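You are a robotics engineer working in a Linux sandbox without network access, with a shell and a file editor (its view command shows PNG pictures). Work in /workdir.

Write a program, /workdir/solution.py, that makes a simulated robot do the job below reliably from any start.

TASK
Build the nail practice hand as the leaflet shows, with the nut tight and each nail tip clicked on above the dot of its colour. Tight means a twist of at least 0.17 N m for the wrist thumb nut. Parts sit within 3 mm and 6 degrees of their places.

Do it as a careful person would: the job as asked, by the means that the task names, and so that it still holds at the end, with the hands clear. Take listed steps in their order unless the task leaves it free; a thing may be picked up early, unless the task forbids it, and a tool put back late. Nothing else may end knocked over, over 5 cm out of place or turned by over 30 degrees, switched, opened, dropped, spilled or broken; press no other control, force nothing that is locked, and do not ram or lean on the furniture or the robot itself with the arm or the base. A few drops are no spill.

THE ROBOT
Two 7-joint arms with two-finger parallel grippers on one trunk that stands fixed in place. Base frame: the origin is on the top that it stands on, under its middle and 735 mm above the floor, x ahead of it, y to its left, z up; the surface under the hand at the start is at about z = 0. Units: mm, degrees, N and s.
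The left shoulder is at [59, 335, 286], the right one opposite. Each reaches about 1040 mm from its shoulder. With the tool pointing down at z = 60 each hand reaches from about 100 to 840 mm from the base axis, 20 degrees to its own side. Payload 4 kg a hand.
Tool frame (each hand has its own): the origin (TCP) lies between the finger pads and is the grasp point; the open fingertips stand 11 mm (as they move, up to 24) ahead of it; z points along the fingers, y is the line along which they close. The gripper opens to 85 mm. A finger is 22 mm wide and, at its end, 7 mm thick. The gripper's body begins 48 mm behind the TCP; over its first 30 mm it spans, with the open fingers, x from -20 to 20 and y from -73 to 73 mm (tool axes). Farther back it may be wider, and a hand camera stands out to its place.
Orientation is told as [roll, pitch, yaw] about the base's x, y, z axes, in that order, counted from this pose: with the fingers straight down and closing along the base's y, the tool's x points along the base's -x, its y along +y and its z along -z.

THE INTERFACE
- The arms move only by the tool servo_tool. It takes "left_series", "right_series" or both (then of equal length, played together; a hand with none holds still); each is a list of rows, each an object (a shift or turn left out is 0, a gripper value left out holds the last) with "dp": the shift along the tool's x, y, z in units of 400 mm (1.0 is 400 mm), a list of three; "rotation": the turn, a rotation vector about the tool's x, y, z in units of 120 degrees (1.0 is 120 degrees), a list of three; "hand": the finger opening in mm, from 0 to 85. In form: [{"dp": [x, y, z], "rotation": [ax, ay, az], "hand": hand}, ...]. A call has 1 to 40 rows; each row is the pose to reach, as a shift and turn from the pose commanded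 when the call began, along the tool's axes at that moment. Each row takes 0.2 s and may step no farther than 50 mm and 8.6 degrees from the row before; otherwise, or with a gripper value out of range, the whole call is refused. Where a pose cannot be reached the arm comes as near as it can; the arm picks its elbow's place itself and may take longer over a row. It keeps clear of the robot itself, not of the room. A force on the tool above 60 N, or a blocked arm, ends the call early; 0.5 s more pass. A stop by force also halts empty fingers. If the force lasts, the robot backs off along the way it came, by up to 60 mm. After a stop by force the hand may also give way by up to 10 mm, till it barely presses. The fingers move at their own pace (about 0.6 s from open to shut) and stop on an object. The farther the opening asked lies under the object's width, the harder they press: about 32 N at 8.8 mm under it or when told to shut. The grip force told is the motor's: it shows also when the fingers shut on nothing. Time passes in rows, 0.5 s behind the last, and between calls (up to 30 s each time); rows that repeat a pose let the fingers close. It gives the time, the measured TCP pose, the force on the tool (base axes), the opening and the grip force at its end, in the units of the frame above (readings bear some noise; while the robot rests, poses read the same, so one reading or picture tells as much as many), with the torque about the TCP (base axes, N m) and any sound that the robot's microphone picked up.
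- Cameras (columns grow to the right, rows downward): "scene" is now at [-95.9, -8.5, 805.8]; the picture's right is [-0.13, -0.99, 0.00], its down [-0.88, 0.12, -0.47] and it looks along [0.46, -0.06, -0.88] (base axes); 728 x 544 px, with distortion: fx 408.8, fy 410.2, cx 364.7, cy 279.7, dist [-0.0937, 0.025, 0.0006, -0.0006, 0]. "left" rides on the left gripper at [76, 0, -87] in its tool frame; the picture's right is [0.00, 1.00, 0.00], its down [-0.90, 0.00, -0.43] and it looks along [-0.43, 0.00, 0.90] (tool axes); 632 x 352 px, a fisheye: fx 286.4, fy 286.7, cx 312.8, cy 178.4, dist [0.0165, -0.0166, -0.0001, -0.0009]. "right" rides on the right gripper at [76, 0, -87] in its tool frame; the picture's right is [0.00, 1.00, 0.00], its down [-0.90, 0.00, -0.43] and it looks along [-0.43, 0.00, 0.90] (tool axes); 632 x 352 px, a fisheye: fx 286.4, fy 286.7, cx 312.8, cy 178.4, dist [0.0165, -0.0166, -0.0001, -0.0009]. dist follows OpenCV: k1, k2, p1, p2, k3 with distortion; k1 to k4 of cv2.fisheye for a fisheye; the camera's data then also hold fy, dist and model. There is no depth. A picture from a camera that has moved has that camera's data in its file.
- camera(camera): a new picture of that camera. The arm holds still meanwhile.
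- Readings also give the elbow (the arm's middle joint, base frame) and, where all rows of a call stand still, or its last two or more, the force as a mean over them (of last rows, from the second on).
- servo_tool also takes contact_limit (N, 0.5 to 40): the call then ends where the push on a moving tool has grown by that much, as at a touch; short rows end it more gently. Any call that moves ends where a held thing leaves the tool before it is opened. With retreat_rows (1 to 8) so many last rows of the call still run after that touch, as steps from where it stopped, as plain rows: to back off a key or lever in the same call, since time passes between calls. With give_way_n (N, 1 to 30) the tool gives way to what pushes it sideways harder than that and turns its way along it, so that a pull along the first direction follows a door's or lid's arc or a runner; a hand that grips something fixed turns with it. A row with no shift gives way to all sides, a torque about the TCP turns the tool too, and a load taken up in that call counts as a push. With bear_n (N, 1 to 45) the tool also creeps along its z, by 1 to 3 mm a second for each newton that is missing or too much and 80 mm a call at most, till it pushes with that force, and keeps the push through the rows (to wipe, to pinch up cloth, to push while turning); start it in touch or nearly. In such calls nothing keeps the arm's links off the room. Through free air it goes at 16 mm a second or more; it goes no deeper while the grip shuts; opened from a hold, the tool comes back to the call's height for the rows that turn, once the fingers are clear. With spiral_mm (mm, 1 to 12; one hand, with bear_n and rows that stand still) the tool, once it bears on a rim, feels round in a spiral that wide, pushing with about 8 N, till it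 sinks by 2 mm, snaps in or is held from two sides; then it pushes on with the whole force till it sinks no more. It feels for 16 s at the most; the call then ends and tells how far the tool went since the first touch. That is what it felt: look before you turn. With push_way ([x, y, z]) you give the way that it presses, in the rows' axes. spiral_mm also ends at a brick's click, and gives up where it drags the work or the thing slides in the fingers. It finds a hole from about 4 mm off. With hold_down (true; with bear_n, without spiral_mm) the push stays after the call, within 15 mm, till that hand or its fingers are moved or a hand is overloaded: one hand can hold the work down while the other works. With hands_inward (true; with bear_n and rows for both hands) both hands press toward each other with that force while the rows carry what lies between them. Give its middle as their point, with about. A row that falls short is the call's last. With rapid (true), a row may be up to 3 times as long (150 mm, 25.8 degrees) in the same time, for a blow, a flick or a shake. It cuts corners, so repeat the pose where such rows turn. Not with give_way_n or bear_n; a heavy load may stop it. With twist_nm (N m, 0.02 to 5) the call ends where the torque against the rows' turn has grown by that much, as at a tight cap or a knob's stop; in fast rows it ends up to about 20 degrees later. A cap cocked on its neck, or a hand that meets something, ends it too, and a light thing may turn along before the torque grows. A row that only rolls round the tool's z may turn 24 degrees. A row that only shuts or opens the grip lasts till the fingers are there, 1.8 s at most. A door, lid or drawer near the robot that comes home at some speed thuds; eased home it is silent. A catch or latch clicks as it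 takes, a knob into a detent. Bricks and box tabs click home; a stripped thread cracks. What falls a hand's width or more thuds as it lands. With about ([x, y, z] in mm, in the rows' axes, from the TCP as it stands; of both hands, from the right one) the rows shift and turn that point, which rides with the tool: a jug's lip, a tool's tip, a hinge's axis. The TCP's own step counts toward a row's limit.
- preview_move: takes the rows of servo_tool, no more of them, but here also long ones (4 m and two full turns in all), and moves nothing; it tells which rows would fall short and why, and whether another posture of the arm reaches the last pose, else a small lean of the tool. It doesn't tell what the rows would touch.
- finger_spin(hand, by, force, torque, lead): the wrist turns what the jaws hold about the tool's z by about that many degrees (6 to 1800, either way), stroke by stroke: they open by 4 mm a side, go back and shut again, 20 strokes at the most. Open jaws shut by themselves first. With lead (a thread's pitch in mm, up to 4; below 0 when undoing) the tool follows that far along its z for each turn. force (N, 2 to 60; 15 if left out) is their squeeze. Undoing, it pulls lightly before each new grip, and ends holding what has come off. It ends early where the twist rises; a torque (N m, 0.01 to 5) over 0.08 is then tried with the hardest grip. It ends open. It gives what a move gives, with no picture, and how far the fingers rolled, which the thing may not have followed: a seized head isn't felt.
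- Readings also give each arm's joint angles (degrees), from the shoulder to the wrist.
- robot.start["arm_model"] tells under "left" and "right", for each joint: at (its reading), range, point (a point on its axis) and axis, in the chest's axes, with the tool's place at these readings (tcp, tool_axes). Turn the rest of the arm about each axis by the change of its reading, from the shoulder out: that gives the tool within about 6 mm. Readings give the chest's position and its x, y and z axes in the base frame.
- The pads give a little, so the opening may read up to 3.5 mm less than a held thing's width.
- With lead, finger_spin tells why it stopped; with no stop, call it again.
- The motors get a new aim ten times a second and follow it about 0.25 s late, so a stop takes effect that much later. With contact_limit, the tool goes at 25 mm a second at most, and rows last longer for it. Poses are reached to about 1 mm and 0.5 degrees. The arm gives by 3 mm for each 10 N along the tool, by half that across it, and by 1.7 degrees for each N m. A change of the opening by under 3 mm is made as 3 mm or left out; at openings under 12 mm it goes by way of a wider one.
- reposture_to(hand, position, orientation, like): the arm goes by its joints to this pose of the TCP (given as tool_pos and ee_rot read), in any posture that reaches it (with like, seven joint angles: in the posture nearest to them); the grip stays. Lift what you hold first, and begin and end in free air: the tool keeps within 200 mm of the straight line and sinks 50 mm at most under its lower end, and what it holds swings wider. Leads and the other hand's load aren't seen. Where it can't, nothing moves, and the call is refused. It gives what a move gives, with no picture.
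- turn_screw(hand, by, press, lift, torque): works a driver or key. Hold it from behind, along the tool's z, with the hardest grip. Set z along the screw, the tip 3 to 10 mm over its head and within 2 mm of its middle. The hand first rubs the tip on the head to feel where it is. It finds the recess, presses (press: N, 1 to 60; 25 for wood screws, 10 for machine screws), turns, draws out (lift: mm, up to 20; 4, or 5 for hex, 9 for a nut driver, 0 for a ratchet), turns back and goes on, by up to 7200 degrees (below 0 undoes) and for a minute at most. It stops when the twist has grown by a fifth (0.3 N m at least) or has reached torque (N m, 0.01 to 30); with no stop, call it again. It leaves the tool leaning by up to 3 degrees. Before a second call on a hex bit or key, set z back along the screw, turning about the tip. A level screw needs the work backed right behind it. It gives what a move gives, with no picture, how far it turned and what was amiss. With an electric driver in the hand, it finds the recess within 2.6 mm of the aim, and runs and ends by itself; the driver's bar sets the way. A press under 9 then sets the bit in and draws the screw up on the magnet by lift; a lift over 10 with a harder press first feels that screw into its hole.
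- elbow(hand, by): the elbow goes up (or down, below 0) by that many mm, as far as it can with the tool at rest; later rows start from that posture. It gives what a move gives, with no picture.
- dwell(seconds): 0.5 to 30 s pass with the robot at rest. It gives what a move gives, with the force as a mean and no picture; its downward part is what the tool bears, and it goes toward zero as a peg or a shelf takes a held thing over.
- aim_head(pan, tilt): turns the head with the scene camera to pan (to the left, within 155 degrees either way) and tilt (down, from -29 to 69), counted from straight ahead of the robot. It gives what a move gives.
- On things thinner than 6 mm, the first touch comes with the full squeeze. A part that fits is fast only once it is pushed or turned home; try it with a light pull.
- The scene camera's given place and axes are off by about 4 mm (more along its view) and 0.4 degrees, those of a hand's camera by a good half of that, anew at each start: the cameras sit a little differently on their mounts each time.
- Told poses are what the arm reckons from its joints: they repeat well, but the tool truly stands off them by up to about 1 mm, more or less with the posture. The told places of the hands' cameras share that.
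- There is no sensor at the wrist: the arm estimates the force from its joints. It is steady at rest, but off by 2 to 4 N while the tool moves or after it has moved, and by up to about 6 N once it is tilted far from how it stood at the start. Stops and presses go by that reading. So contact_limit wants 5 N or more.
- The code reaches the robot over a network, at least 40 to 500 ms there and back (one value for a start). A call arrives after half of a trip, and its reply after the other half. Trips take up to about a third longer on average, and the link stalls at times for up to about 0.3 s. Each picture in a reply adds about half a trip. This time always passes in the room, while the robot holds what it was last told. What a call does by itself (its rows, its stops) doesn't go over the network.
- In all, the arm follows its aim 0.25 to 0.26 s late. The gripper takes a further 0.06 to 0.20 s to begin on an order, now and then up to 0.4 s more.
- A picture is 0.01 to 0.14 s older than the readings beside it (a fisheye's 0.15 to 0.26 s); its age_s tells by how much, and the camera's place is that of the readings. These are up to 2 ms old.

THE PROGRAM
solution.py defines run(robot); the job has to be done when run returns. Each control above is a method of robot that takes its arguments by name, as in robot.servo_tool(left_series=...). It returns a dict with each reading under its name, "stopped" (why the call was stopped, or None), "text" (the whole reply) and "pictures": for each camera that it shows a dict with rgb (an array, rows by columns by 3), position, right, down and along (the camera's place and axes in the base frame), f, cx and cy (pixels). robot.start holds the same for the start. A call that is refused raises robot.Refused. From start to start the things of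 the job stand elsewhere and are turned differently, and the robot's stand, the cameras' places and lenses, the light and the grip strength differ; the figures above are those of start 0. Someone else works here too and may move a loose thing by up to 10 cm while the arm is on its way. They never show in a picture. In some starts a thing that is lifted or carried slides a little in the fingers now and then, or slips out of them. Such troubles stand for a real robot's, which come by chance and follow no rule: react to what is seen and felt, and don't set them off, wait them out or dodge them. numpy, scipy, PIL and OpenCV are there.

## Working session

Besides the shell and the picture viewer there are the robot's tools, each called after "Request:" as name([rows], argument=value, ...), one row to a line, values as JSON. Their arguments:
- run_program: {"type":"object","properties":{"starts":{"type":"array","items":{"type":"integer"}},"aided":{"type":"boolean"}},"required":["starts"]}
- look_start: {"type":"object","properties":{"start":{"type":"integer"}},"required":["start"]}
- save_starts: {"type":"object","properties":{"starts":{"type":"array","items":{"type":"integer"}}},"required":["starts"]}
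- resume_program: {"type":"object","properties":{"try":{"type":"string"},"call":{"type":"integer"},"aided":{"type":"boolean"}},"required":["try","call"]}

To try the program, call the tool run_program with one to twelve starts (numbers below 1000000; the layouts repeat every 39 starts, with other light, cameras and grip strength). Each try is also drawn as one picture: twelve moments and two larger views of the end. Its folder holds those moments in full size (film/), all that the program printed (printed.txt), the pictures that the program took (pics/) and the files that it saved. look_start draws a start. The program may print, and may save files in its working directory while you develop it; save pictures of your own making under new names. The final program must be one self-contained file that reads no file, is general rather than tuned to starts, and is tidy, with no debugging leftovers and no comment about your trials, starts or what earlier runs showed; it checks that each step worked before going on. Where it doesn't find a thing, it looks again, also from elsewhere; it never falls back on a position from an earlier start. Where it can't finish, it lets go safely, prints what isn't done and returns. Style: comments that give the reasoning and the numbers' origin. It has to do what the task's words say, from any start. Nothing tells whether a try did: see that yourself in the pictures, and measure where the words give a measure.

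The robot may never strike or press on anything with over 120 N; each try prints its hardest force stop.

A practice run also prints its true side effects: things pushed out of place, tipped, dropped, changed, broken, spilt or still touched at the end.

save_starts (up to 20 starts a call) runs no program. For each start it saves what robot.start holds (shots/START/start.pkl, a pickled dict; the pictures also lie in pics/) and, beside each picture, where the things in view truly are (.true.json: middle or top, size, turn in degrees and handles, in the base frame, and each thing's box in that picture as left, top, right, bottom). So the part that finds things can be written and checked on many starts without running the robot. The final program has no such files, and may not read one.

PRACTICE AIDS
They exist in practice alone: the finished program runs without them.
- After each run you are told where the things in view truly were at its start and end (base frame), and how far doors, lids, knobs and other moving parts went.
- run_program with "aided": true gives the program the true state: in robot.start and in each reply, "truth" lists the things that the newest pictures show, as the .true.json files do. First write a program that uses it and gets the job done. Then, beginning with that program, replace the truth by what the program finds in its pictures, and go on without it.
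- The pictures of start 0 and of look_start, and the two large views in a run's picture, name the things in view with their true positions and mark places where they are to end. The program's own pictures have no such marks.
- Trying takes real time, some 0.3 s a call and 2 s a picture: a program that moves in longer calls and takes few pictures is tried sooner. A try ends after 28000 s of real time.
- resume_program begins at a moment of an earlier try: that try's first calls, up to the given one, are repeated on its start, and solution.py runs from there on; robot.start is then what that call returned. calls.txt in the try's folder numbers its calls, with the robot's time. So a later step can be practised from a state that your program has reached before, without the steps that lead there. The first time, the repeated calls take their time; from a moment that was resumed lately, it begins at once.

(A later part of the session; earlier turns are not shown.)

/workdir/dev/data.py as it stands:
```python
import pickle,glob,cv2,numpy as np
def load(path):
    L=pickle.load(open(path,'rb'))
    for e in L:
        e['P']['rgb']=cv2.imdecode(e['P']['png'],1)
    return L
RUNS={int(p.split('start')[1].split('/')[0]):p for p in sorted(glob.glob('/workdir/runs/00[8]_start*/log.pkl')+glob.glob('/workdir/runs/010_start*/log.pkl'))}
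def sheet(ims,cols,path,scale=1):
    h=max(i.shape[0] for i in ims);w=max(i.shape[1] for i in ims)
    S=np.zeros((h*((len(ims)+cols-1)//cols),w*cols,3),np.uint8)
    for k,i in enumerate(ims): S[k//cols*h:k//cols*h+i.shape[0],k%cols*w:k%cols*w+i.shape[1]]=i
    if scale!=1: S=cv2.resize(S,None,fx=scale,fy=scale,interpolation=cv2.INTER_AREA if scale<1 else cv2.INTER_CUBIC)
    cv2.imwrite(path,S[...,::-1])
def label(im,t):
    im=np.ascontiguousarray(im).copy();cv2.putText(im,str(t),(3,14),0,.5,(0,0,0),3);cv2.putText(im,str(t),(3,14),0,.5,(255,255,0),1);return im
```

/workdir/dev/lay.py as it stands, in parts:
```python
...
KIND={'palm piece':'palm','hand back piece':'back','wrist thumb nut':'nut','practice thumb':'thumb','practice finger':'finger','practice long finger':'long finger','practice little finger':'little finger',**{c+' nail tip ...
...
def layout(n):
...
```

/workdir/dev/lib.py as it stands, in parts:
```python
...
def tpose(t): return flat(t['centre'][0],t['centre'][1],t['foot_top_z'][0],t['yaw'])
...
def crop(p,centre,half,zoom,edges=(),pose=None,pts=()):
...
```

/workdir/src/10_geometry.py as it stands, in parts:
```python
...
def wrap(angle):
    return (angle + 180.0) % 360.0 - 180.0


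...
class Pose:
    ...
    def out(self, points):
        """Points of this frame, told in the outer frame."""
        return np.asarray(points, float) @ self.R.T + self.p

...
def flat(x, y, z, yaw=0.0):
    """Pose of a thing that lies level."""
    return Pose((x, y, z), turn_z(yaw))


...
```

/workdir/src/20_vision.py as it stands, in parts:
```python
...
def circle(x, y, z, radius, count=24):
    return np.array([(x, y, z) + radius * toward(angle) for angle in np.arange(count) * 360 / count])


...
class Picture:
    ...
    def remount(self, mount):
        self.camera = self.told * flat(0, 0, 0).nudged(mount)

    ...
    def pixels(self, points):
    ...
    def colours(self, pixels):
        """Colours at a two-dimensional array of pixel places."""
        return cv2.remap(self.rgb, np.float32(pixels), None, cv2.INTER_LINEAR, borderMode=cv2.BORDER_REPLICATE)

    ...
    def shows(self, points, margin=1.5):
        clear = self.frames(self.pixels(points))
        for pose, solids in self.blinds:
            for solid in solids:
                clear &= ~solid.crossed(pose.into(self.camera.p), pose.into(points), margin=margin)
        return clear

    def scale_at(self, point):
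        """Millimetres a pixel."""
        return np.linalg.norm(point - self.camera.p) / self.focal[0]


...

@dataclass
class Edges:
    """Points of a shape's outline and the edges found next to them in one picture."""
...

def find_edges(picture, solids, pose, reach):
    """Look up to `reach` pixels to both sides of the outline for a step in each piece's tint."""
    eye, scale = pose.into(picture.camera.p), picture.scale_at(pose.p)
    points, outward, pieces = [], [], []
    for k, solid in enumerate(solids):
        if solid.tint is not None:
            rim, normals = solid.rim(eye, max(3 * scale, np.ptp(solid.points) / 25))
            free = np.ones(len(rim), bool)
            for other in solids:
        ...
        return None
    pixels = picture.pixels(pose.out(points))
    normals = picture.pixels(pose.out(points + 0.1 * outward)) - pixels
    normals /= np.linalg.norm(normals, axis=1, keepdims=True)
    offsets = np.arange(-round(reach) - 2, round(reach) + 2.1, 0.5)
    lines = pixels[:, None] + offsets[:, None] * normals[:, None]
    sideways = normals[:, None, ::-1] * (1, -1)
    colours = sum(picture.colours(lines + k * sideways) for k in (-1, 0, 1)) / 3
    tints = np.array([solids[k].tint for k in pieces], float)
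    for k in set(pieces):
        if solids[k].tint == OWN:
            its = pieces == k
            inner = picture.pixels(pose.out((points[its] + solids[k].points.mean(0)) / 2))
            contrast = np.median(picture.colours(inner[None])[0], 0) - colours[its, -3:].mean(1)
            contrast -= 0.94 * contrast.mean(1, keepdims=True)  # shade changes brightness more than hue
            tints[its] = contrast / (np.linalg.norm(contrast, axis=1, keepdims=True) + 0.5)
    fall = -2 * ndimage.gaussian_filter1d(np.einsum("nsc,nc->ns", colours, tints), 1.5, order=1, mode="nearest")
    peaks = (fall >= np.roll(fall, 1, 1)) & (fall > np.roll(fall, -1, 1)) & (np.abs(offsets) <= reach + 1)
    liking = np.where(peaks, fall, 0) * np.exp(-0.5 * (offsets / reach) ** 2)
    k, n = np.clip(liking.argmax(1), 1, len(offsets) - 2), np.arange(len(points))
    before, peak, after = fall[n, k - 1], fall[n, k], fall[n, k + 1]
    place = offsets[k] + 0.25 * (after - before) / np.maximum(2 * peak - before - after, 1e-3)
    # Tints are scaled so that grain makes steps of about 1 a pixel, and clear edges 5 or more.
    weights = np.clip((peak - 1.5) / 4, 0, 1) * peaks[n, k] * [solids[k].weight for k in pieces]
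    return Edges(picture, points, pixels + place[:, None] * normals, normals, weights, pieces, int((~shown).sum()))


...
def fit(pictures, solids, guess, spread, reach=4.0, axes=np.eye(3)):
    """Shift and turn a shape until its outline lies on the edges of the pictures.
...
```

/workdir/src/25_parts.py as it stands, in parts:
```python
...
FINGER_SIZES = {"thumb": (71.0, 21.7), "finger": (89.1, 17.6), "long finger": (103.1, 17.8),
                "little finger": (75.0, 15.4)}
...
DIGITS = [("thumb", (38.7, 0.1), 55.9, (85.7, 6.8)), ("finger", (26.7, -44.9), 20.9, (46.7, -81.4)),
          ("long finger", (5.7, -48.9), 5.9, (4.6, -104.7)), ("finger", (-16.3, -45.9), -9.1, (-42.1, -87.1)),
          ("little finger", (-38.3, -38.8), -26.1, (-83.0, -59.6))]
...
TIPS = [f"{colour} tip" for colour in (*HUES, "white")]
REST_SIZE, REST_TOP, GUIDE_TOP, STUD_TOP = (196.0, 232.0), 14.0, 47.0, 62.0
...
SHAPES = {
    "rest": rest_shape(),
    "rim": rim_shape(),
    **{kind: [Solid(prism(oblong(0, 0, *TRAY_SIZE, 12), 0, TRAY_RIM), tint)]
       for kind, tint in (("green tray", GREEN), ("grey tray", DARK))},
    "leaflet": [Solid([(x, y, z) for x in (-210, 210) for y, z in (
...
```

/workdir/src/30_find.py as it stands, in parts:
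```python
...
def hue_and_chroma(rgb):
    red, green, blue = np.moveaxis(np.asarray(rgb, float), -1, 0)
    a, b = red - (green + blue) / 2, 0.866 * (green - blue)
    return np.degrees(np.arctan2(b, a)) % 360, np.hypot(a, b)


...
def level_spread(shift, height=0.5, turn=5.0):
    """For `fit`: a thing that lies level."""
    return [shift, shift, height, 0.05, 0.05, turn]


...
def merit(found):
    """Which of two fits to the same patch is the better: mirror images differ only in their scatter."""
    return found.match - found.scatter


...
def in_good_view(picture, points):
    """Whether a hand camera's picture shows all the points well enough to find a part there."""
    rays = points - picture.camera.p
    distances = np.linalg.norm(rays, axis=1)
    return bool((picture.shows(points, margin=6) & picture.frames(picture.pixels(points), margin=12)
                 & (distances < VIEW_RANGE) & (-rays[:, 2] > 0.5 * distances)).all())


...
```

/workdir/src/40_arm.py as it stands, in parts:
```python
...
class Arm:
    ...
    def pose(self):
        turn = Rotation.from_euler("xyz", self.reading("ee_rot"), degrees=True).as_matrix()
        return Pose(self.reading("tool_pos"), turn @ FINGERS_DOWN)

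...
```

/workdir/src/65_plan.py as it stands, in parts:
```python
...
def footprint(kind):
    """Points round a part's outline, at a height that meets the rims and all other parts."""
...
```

View /workdir/tmp/a.png

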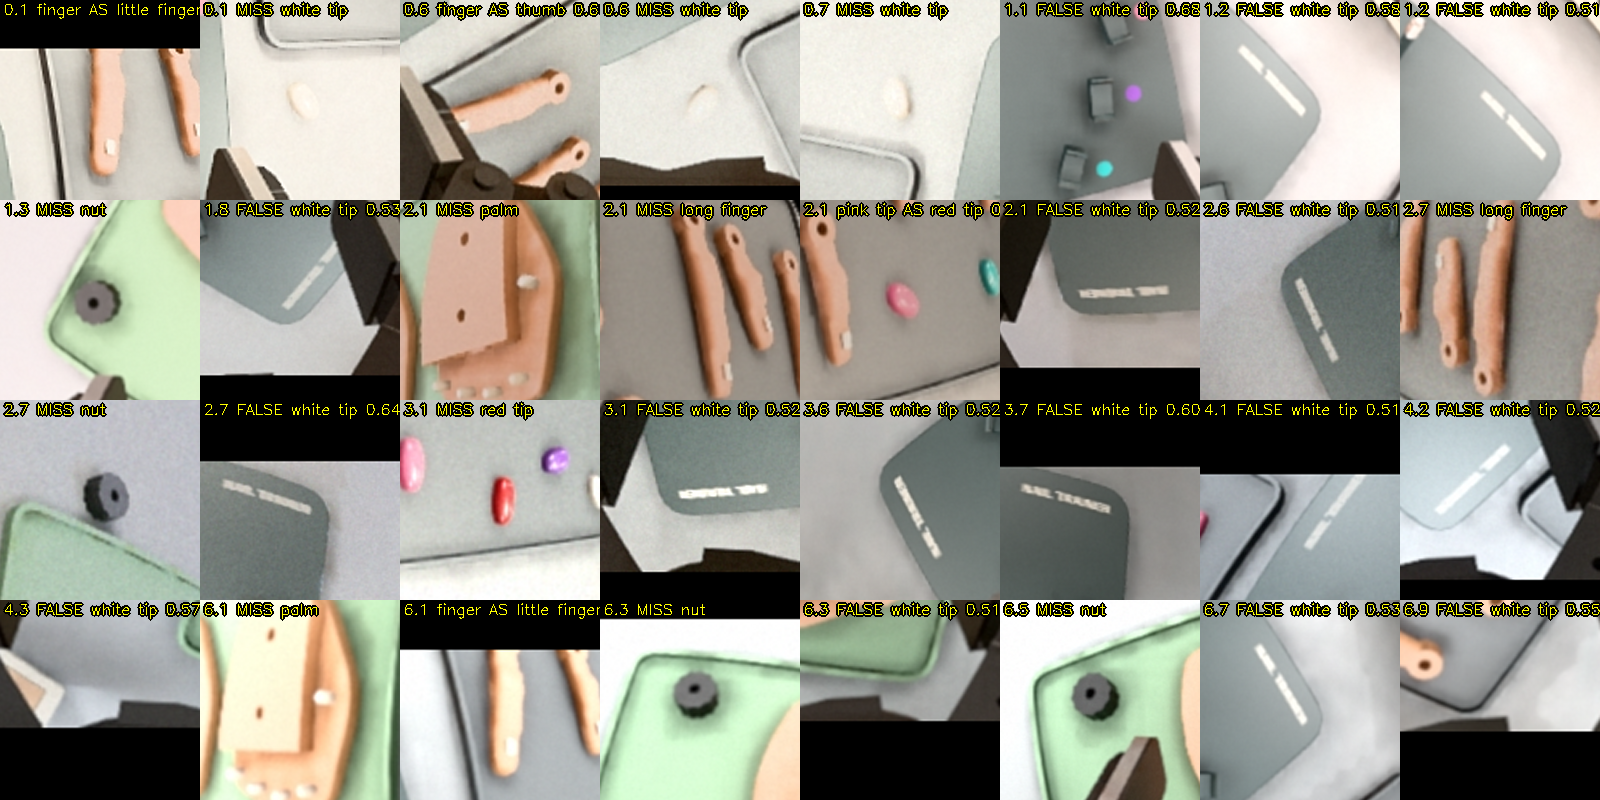

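View /workdir/tmp/b.png

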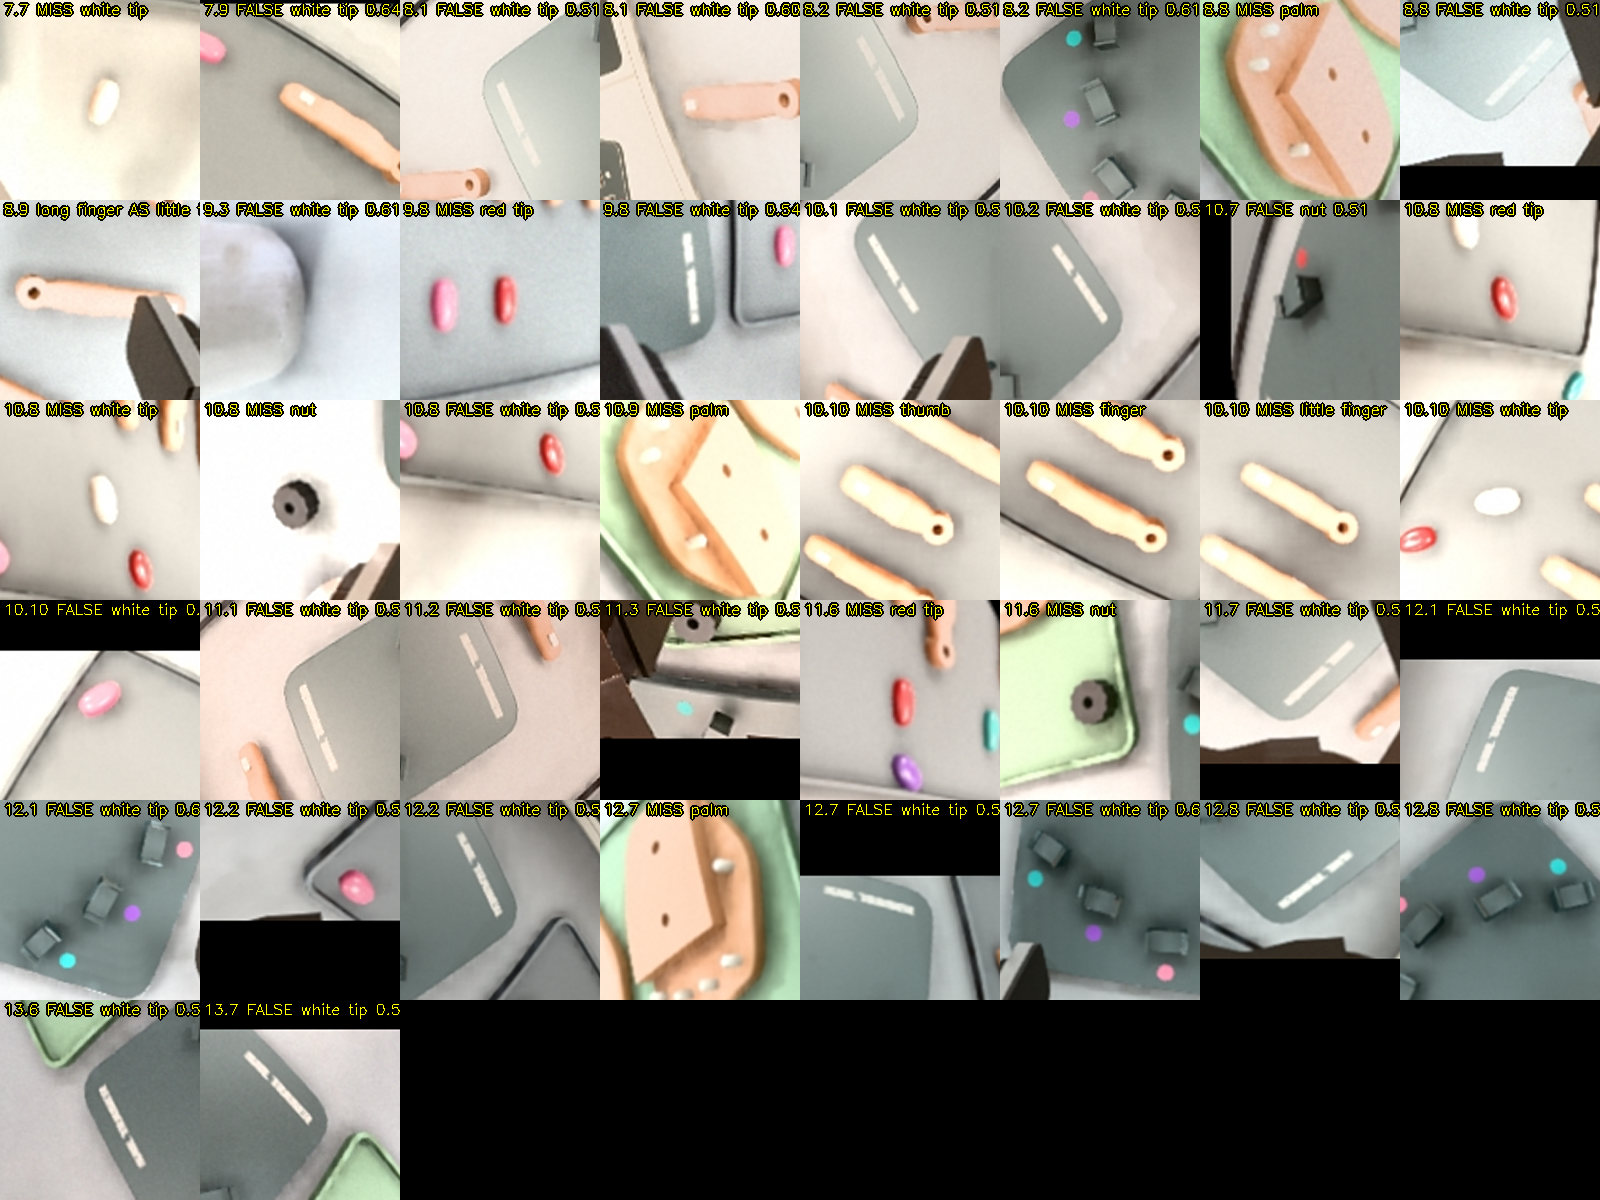

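```bash
cd /workdir && cat > dev/_a.py <<'E'
from t_hand import *
from collections import defaultdict
D=defaultdict(list)
for s in range(14):
    L=load(RUNS[s]);cell=layout(s)
    for i,e in enumerate(L):
        if e['cam']=='scene': continue
        p=pic(e,s);W=e['world'];rest=tpose(W['practice hand rest'])
        for n,t in W.items():
            if n not in KIND: continue
            k=KIND[n];T=tpose(t)
            if not in_good_view(p,T.out(footprint(k))): continue
            f=fit([p],SHAPES[k],T,level_spread(2,turn=2),reach=3)
            D['m '+k].append((f.match,f.scatter,s,i))
            if k in TIPS: pts=f.pose.out([(x,y,7) for x in(-3,0,3) for y in(-6,-3,0,3,6)])
            elif k=='nut': pts=f.pose.out(circle(0,0,14,8))
            elif k in FINGER_SIZES: pts=f.pose.out([(x,y,14) for x in(-3,0,3) for y in range(-10,20,3)]);k='skin'
            else: pts=f.pose.out(circle(-10,10,24 if k=='palm' else 12,10));k='skin'
            D[k].append(np.median(p.colours(p.pixels(pts)[None])[0],0))
        if e['tag']=='rest':
            f=fit([p],SHAPES['rest'],rest,level_spread(3,turn=1),reach=4)
            for c,(*_,dot) in zip(('red','white','pink','purple','teal'),DIGITS):
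                pts=f.pose.out(circle(*dot,REST_TOP,2,8))
                if p.shows(pts,3).all() and f.match>.7: D['dot '+c].append(np.median(p.colours(p.pixels(pts)[None])[0],0))
np.set_printoptions(precision=2,suppress=True,linewidth=200)
for k,v in sorted(D.items()):
    v=np.array(v)
    if k[:2]=='m ': print(k,len(v),'match',np.percentile(v[:,0],[0,5,25,50]),'scat',np.percentile(v[:,1],[50,95,100]),v[np.argsort(v[:,0])[:3],2:].astype(int).tolist());continue
    h,c=hue_and_chroma(v);h=wrap(h) if 'teal' not in k else h
    q=[0,5,50,95,100];print(k,len(v),'hue',np.percentile(h,q).round(),'chroma',np.percentile(c,q).round(),'min/max',np.percentile(v.min(1)/v.max(1),q),'max',np.percentile(v.max(1),[0,50,100]).round())
E
python3 dev/_a.py
```

```text
dot pink 56 hue [-32. -23. -14.  -8.  -6.] chroma [ 25.  47.  72.  92. 103.] min/max [0.51 0.57 0.68 0.79 0.89] max [198. 254. 255.]
dot purple 56 hue [-90. -89. -82. -70. -62.] chroma [ 66.  75.  97. 114. 116.] min/max [0.44 0.45 0.52 0.6  0.62] max [149. 228. 255.]
dot red 49 hue [-3. -2. -1.  1.  1.] chroma [ 91. 103. 132. 178. 196.] min/max [0.19 0.21 0.46 0.56 0.63] max [202. 250. 255.]
dot teal 56 hue [173. 174. 178. 181. 182.] chroma [ 96. 103. 145. 166. 171.] min/max [0.22 0.25 0.34 0.5  0.54] max [159. 225. 255.]
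dot white 56 hue [-180. -167.   39.   81.  157.] chroma [ 0.  0.  9. 25. 30.] min/max [0.85 0.87 0.96 1.   1.  ] max [202. 254. 255.]
m back 16 match [0.78 0.79 0.81 0.87] scat [0.4  0.46 0.46] [[7, 4], [11, 4], [10, 4]]
m finger 104 match [0.81 0.86 0.9  0.93] scat [0.35 0.42 0.44] [[10, 12], [13, 10], [13, 11]]
m little finger 67 match [0.63 0.87 0.92 0.95] scat [0.31 0.42 0.43] [[10, 11], [8, 10], [10, 17]]
m long finger 26 match [0.86 0.87 0.9  0.92] scat [0.35 0.43 0.44] [[5, 12], [11, 15], [10, 13]]
m nut 34 match [0.73 0.77 0.91 0.95] scat [0.3  0.42 0.42] [[2, 5], [5, 7], [11, 17]]
m palm 18 match [0.71 0.72 0.74 0.81] scat [0.41 0.48 0.51] [[8, 5], [6, 1], [1, 5]]
m pink tip 63 match [0.74 0.91 0.95 0.96] scat [0.3  0.42 0.49] [[10, 17], [10, 10], [4, 1]]
m purple tip 55 match [0.7  0.89 0.96 0.97] scat [0.27 0.4  0.49] [[9, 16], [11, 6], [11, 12]]
m red tip 56 match [0.96 0.97 0.98 0.99] scat [0.21 0.29 0.32] [[8, 14], [2, 13], [9, 17]]
m teal tip 46 match [0.25 0.79 0.93 0.96] scat [0.31 0.44 0.54] [[9, 18], [7, 15], [7, 12]]
m thumb 56 match [0.84 0.9  0.92 0.94] scat [0.32 0.39 0.4 ] [[5, 12], [10, 11], [5, 19]]
m white tip 58 match [0.28 0.39 0.71 0.87] scat [0.39 0.49 0.51] [[8, 13], [1, 15], [1, 18]]
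nut 34 hue [-157. -131.   29.   67.  179.] chroma [ 1.  1.  9. 17. 19.] min/max [0.83 0.84 0.91 0.99 0.99] max [ 61. 106. 149.]
pink tip 63 hue [-32. -22. -13.  -8.  -4.] chroma [25. 41. 65. 88. 95.] min/max [0.58 0.6  0.71 0.81 0.89] max [211. 253. 255.]
purple tip 55 hue [-90. -90. -80. -70. -69.] chroma [ 59.  64.  85.  99. 108.] min/max [0.43 0.47 0.58 0.69 0.71] max [146. 231. 253.]
red tip 56 hue [-3. -1.  0.  3.  6.] chroma [ 74.  87. 131. 175. 187.] min/max [0.19 0.27 0.45 0.63 0.7 ] max [196. 245. 255.]
skin 287 hue [16. 18. 22. 42. 60.] chroma [ 12.  32.  51.  80. 100.] min/max [0.48 0.61 0.76 0.86 0.95] max [186. 248. 255.]
teal tip 46 hue [168. 172. 176. 180. 181.] chroma [ 54.  76. 110. 139. 144.] min/max [0.25 0.33 0.51 0.67 0.78] max [174. 231. 254.]
white tip 58 hue [-139.  -10.   36.   64.  170.] chroma [ 0.  0. 11. 20. 31.] min/max [0.82 0.9  0.96 1.   1.  ] max [195. 250. 255.]
```

```bash
cd /workdir && cat > dev/_a.py <<'E'
from t_hand import *
R=[];C={'red tip':[],'pink tip':[]}
for s in range(14):
    L=load(RUNS[s]);cell=layout(s)
    for i,e in enumerate(L):
        if e['cam']=='scene': continue
        p=pic(e,s);W=e['world']
        for n,t in W.items():
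            if n not in KIND or KIND[n] not in TIPS: continue
            k=KIND[n];T=tpose(t)
            if not in_good_view(p,T.out(footprint(k))): continue
            f=fit([p],SHAPES[k],T,level_spread(2,turn=2),reach=3)
            if k in C: C[k].append(np.median(p.colours(p.pixels(f.pose.out([(x,y,7) for x in(-3,0,3) for y in(-6,-3,0,3,6)]))[None])[0],0))
            if f.match<.8: R.append((f.match,label(crop(p,T.p,30,200),f'{s}.{i} {f.match:.2f} z{T.p[2]:.0f} {p.scale_at(T.p):.1f}')))
R.sort(key=lambda r:r[0]);sheet([r[1] for r in R[:24]],8,'tmp/a.png')
for k,v in C.items():
    v=np.array(v);h=wrap(hue_and_chroma(v)[0]);r=v.min(1)/v.max(1)
    for w in (0,10,20,30): print(k,w,np.percentile(-h+w*(r-.6),[0,2,50,98,100]).round(1))
E
python3 dev/_a.py
```

```text
red tip 0 [-5.7 -3.8 -0.4  1.8  2.8]
red tip 10 [-5.6 -5.4 -2.3  1.5  3.8]
red tip 20 [-9.6 -8.  -3.8  1.6  4.8]
red tip 30 [-13.7 -11.4  -5.1   1.7   5.8]
pink tip 0 [ 3.8  5.  13.1 25.7 31.9]
pink tip 10 [ 4.7  5.6 13.4 28.1 34.8]
pink tip 20 [ 5.3  6.3 14.1 30.4 37.7]
pink tip 30 [ 5.7  7.1 15.4 32.8 40.5]
```

View /workdir/tmp/a.png

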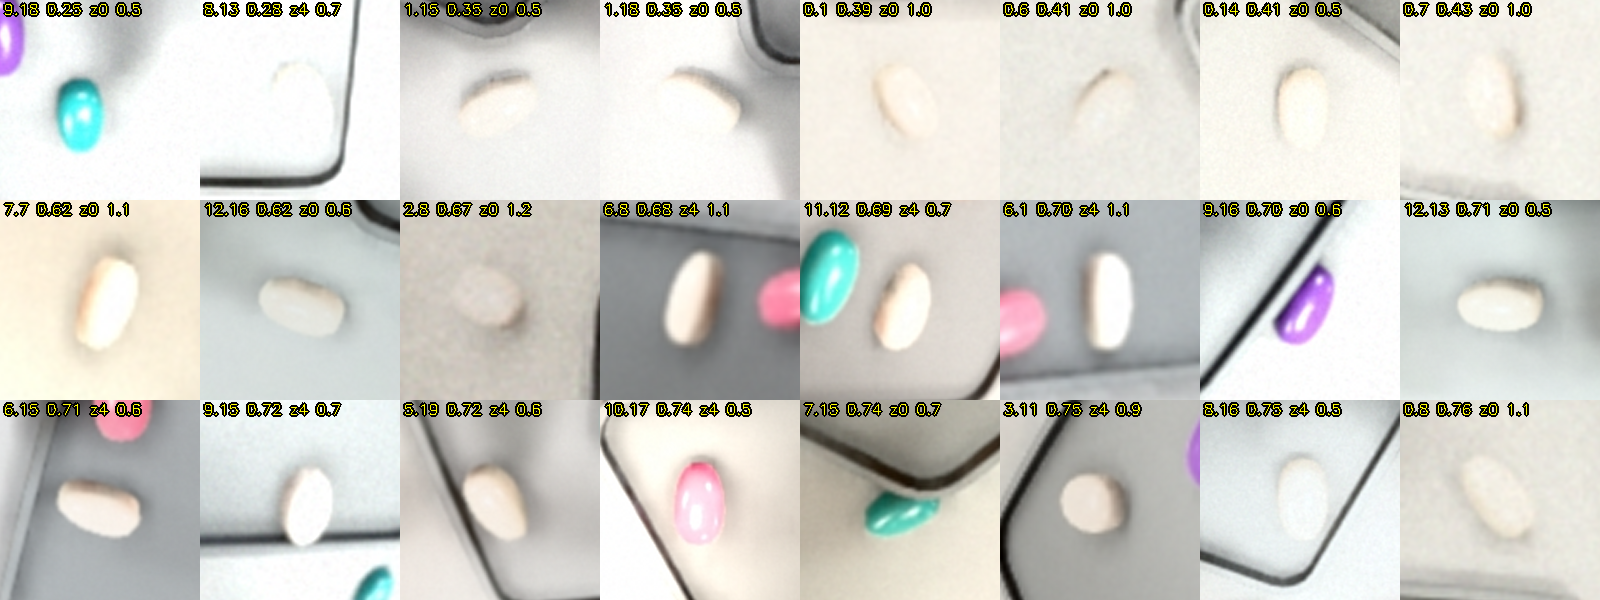

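```bash
cd /workdir && cat > dev/tipset.py <<'E'
from t_hand import *
out=[]
for s in range(14):
    L=load(RUNS[s])
    for i,e in enumerate(L):
        if e['cam']=='scene': continue
        p=pic(e,s);W=e['world']
        for n,t in W.items():
            if n in KIND and KIND[n] in TIPS and in_good_view(p,tpose(t).out(footprint(KIND[n]))) and p.scale_at(tpose(t).p)<.8 and (s,i,KIND[n])!=(9,18,'teal tip'):
                out.append((f'{s}.{i}',KIND[n],t,e['cam'],e['read'],{k:v for k,v in e['P'].items() if k!='rgb'},MOUNT.get((s,e['cam']),np.zeros(6))))
pickle.dump(out,open('tmp/tips.pkl','wb'));print(len(out))
E
python3 dev/tipset.py; cat > dev/t_tip.py <<'E'
from t_hand import *
R=[]
for tag,k,t,cam,read,P,m in pickle.load(open('tmp/tips.pkl','rb')):
    P['rgb']=cv2.imdecode(P['png'],1);p=pic({'cam':cam,'read':read,'P':P});p.remount(m);T=tpose(t)
    fs=[]
    for turn in (0,180):
        f=fit([p],SHAPES[k],T*flat(1.5,-1.5,0,turn+6),level_spread(6,turn=12),reach=4)
        fs.append(fit([p],SHAPES[k],flat(*f.pose.p[:2],T.p[2],f.pose.yaw),level_spread(3,height=1),reach=3))
    f=fs[0];R.append((tag,k,f.match,np.linalg.norm((f.pose.p-T.p)[:2]),wrap(f.pose.yaw-T.yaw),merit(fs[0])-merit(fs[1]),fs[1].scatter-fs[0].scatter,p.scale_at(T.p)))
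for k in TIPS:
    v=np.array([r[2:] for r in R if r[1]==k]);print(k,len(v),'match',np.percentile(v[:,0],[0,10,50]).round(2),'err',np.percentile(v[:,1],[50,90,100]).round(1),'yaw',np.percentile(np.abs(v[:,2]),[50,90,100]).round(1),'dir',np.percentile(v[:,3],[0,10,50]).round(2),'wrong',(v[:,3]<0).sum())
if len(sys.argv)>1:
  for r in R:
    if r[1]=='white tip' or r[5]<.03: print(r[0],r[1],np.round(r[2:],2))
E
python3 dev/t_tip.py v
```

```text
169
red tip 32 match [0.96 0.97 0.99] err [0.8 1.6 3.2] yaw [0.6 1.3 2.3] dir [0.17 0.22 0.39] wrong 0
pink tip 30 match [0.76 0.94 0.97] err [1.1 1.7 3. ] yaw [0.3 1.1 4.7] dir [0.11 0.2  0.33] wrong 0
purple tip 39 match [0.75 0.95 0.97] err [0.9 1.7 2.6] yaw [0.5 1.5 4.5] dir [-0.05  0.17  0.29] wrong 1
teal tip 31 match [0.75 0.87 0.97] err [0.9 1.9 2.3] yaw [0.8 1.6 2.9] dir [0.03 0.11 0.26] wrong 0
white tip 37 match [0.21 0.54 0.88] err [1.2 2.1 6.4] yaw [0.9 2.7 6.1] dir [-0.18 -0.01  0.21] wrong 6
0.13 white tip [ 0.84  1.99  0.65 -0.01 -0.02  0.7 ]
0.14 white tip [ 0.42  1.97  0.21 -0.03 -0.06  0.52]
1.15 white tip [ 0.36  2.75 -2.02  0.03  0.03  0.49]
1.18 white tip [ 0.36  2.49 -2.63 -0.02 -0.01  0.5 ]
2.14 white tip [ 0.88  1.21 -2.6   0.32  0.14  0.49]
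3.10 white tip [0.98 1.19 2.31 0.19 0.14 0.69]
3.13 white tip [ 0.82  1.25 -1.04 -0.01  0.02  0.62]
3.14 white tip [ 0.88  1.3  -1.42  0.11  0.08  0.5 ]
3.17 white tip [ 0.95  0.25 -0.66  0.29  0.19  0.79]
4.6 white tip [0.98 0.8  0.04 0.47 0.29 0.51]
4.15 white tip [ 0.83  1.45  2.25 -0.05 -0.    0.75]
4.16 white tip [0.87 1.06 0.5  0.07 0.03 0.68]
4.17 white tip [ 0.99  1.24 -0.07  0.35  0.26  0.77]
5.14 white tip [0.96 1.63 1.32 0.24 0.16 0.73]
5.16 white tip [ 0.87  1.44 -0.08  0.25  0.1   0.5 ]
5.18 white tip [ 0.87  1.44 -0.32  0.33  0.18  0.55]
5.19 white tip [ 0.73  1.1  -0.18  0.04 -0.01  0.57]
6.14 white tip [0.98 0.72 0.16 0.4  0.22 0.5 ]
6.15 white tip [0.75 0.93 1.34 0.27 0.11 0.58]
6.16 white tip [0.97 1.1  0.72 0.38 0.18 0.51]
7.13 white tip [0.91 0.72 0.47 0.18 0.09 0.49]
8.13 white tip [ 0.21  6.38 -1.43  0.12  0.11  0.68]
8.16 white tip [0.75 1.67 0.48 0.21 0.13 0.5 ]
9.14 white tip [0.89 0.54 0.87 0.02 0.   0.76]
9.15 white tip [ 0.78  2.27 -6.11 -0.18 -0.08  0.73]
9.16 white tip [ 0.92  0.46 -1.02  0.19  0.1   0.49]
9.16 purple tip [ 0.75  0.47  4.49 -0.05 -0.02  0.57]
9.18 white tip [ 0.93  0.38 -1.22  0.24  0.14  0.58]
10.16 white tip [ 0.97  1.4  -0.27  0.32  0.16  0.49]
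11.12 white tip [ 0.71  0.94 -2.88  0.16  0.07  0.69]
11.13 white tip [ 0.98  0.49 -0.22  0.45  0.26  0.5 ]
11.16 white tip [ 0.96  0.31 -1.9   0.4   0.24  0.54]
12.13 white tip [ 0.71  0.94  2.78  0.03 -0.01  0.55]
12.14 white tip [ 0.93  1.7  -0.06  0.46  0.28  0.5 ]
12.16 white tip [0.63 1.62 3.52 0.15 0.1  0.62]
13.12 white tip [0.87 0.39 0.83 0.24 0.13 0.65]
13.15 white tip [ 0.94  1.23 -0.91  0.39  0.19  0.5 ]
13.18 white tip [ 0.97  0.59 -0.82  0.25  0.13  0.74]
```

```bash
cd /workdir && cat > dev/_a.py <<'E'
import lib,sys
src=open('/workdir/src/20_vision.py').read()
a=src.index('def find_edges');b=src.index('@dataclass\nclass Fit')
base=src[a:b]
old=base[base.index("    tints = np.array([solids[k].tint"):base.index("    peaks = ")]
def variant(name,new,w=None):
    s=base.replace(old,new)
    if w: s=s.replace("np.clip((peak - 1.5) / 4, 0, 1)",w)
    exec(s,vars(lib));print('##',name);sys.argv=['x'];exec(open('/workdir/dev/t_tip.py').read().replace("for k in TIPS:","for k in ('purple tip','pink tip','white tip'):"),{})
F='''    fall = -2 * ndimage.gaussian_filter1d(signal, 1.5, order=1, mode="nearest")\n'''
variant('base',old)
variant('base low',old,"np.clip((peak - 0.8) / 2, 0, 1)")
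for g in (0.15,0.3,0.5):
  for d0 in (12,30):
    variant(f'dist {g} {d0}',f'''    c=colours-colours[:,-3:].mean(1,keepdims=True);c=c-(1-{g})*c.mean(2,keepdims=True);d=np.linalg.norm(c,axis=2);signal=2*{d0}*np.log1p(d/{d0})\n'''+F)
E
python3 dev/_a.py
```

```text
## base
purple tip 39 match [0.75 0.95 0.97] err [0.9 1.7 2.6] yaw [0.5 1.5 4.5] dir [-0.05  0.17  0.29] wrong 1
pink tip 30 match [0.76 0.94 0.97] err [1.1 1.7 3. ] yaw [0.3 1.1 4.7] dir [0.11 0.2  0.33] wrong 0
white tip 37 match [0.21 0.54 0.88] err [1.2 2.1 6.4] yaw [0.9 2.7 6.1] dir [-0.18 -0.01  0.21] wrong 6
## base low
purple tip 39 match [0.75 0.95 0.97] err [0.9 1.7 2.6] yaw [0.5 1.5 4.5] dir [-0.06  0.17  0.29] wrong 1
pink tip 30 match [0.86 0.94 0.97] err [1.1 1.7 3. ] yaw [0.3 1.1 4.6] dir [0.11 0.2  0.33] wrong 0
white tip 37 match [0.32 0.67 0.9 ] err [1.2 2.2 3.6] yaw [ 0.9  2.8 18.3] dir [-0.16 -0.02  0.22] wrong 5
## dist 0.15 12
purple tip 39 match [0.68 0.82 0.93] err [1.1 2.  3. ] yaw [0.6 2.  5.8] dir [-0.05  0.06  0.21] wrong 3
pink tip 30 match [0.49 0.57 0.69] err [1.3 2.5 2.7] yaw [ 4.3  7.  11. ] dir [-0.2  -0.13 -0.04] wrong 16
white tip 37 match [0.19 0.29 0.83] err [1.3 2.  8.8] yaw [ 1.1  4.5 33.2] dir [-0.08 -0.01  0.17] wrong 5
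## dist 0.15 30
purple tip 39 match [0.72 0.93 0.97] err [1.  1.8 2.7] yaw [0.4 1.2 2. ] dir [0.02 0.15 0.29] wrong 0
pink tip 30 match [0.61 0.75 0.91] err [1.1 2.2 2.8] yaw [0.6 3.5 6.7] dir [-0.14 -0.02  0.22] wrong 4
white tip 37 match [0.26 0.37 0.92] err [1.2 1.8 5. ] yaw [ 0.6  5.7 33.7] dir [-0.03  0.03  0.24] wrong 1
## dist 0.3 12
purple tip 39 match [0.66 0.8  0.92] err [1.2 2.  3. ] yaw [0.5 2.3 5.5] dir [-0.08  0.06  0.21] wrong 1
pink tip 30 match [0.55 0.57 0.7 ] err [1.3 2.4 2.7] yaw [ 3.5  7.2 10.9] dir [-0.2  -0.12 -0.01] wrong 15
white tip 37 match [0.15 0.4  0.86] err [1.2 2.3 7.3] yaw [ 0.8  4.  30.2] dir [-0.12 -0.01  0.18] wrong 5
## dist 0.3 30
purple tip 39 match [0.7  0.89 0.96] err [1.  1.8 2.9] yaw [0.5 1.3 2.5] dir [-0.03  0.14  0.28] wrong 1
pink tip 30 match [0.63 0.8  0.91] err [1.1 2.2 2.8] yaw [0.4 3.3 6. ] dir [-0.11  0.03  0.25] wrong 2
white tip 37 match [0.3  0.45 0.9 ] err [1.2 2.  6.5] yaw [ 0.7  3.3 30.5] dir [-0.08  0.    0.21] wrong 4
## dist 0.5 12
purple tip 39 match [0.66 0.77 0.91] err [1.2 2.  3.1] yaw [0.5 3.  5.1] dir [-0.06  0.02  0.19] wrong 4
pink tip 30 match [0.56 0.57 0.73] err [1.2 2.3 2.8] yaw [ 2.   7.  10.2] dir [-0.19 -0.14  0.02] wrong 14
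white tip 37 match [0.27 0.44 0.83] err [1.2 2.5 6.3] yaw [ 1.   6.9 31.8] dir [-0.14 -0.03  0.16] wrong 8
## dist 0.5 30
purple tip 39 match [0.68 0.87 0.95] err [1.  1.9 2.9] yaw [0.4 1.4 4.3] dir [-0.06  0.12  0.27] wrong 1
pink tip 30 match [0.64 0.81 0.91] err [1.1 2.1 2.8] yaw [0.5 3.4 5.1] dir [-0.09  0.04  0.23] wrong 2
white tip 37 match [0.42 0.49 0.87] err [1.2 2.5 4. ] yaw [ 0.8  5.2 14.2] dir [-0.09 -0.02  0.21] wrong 6
```

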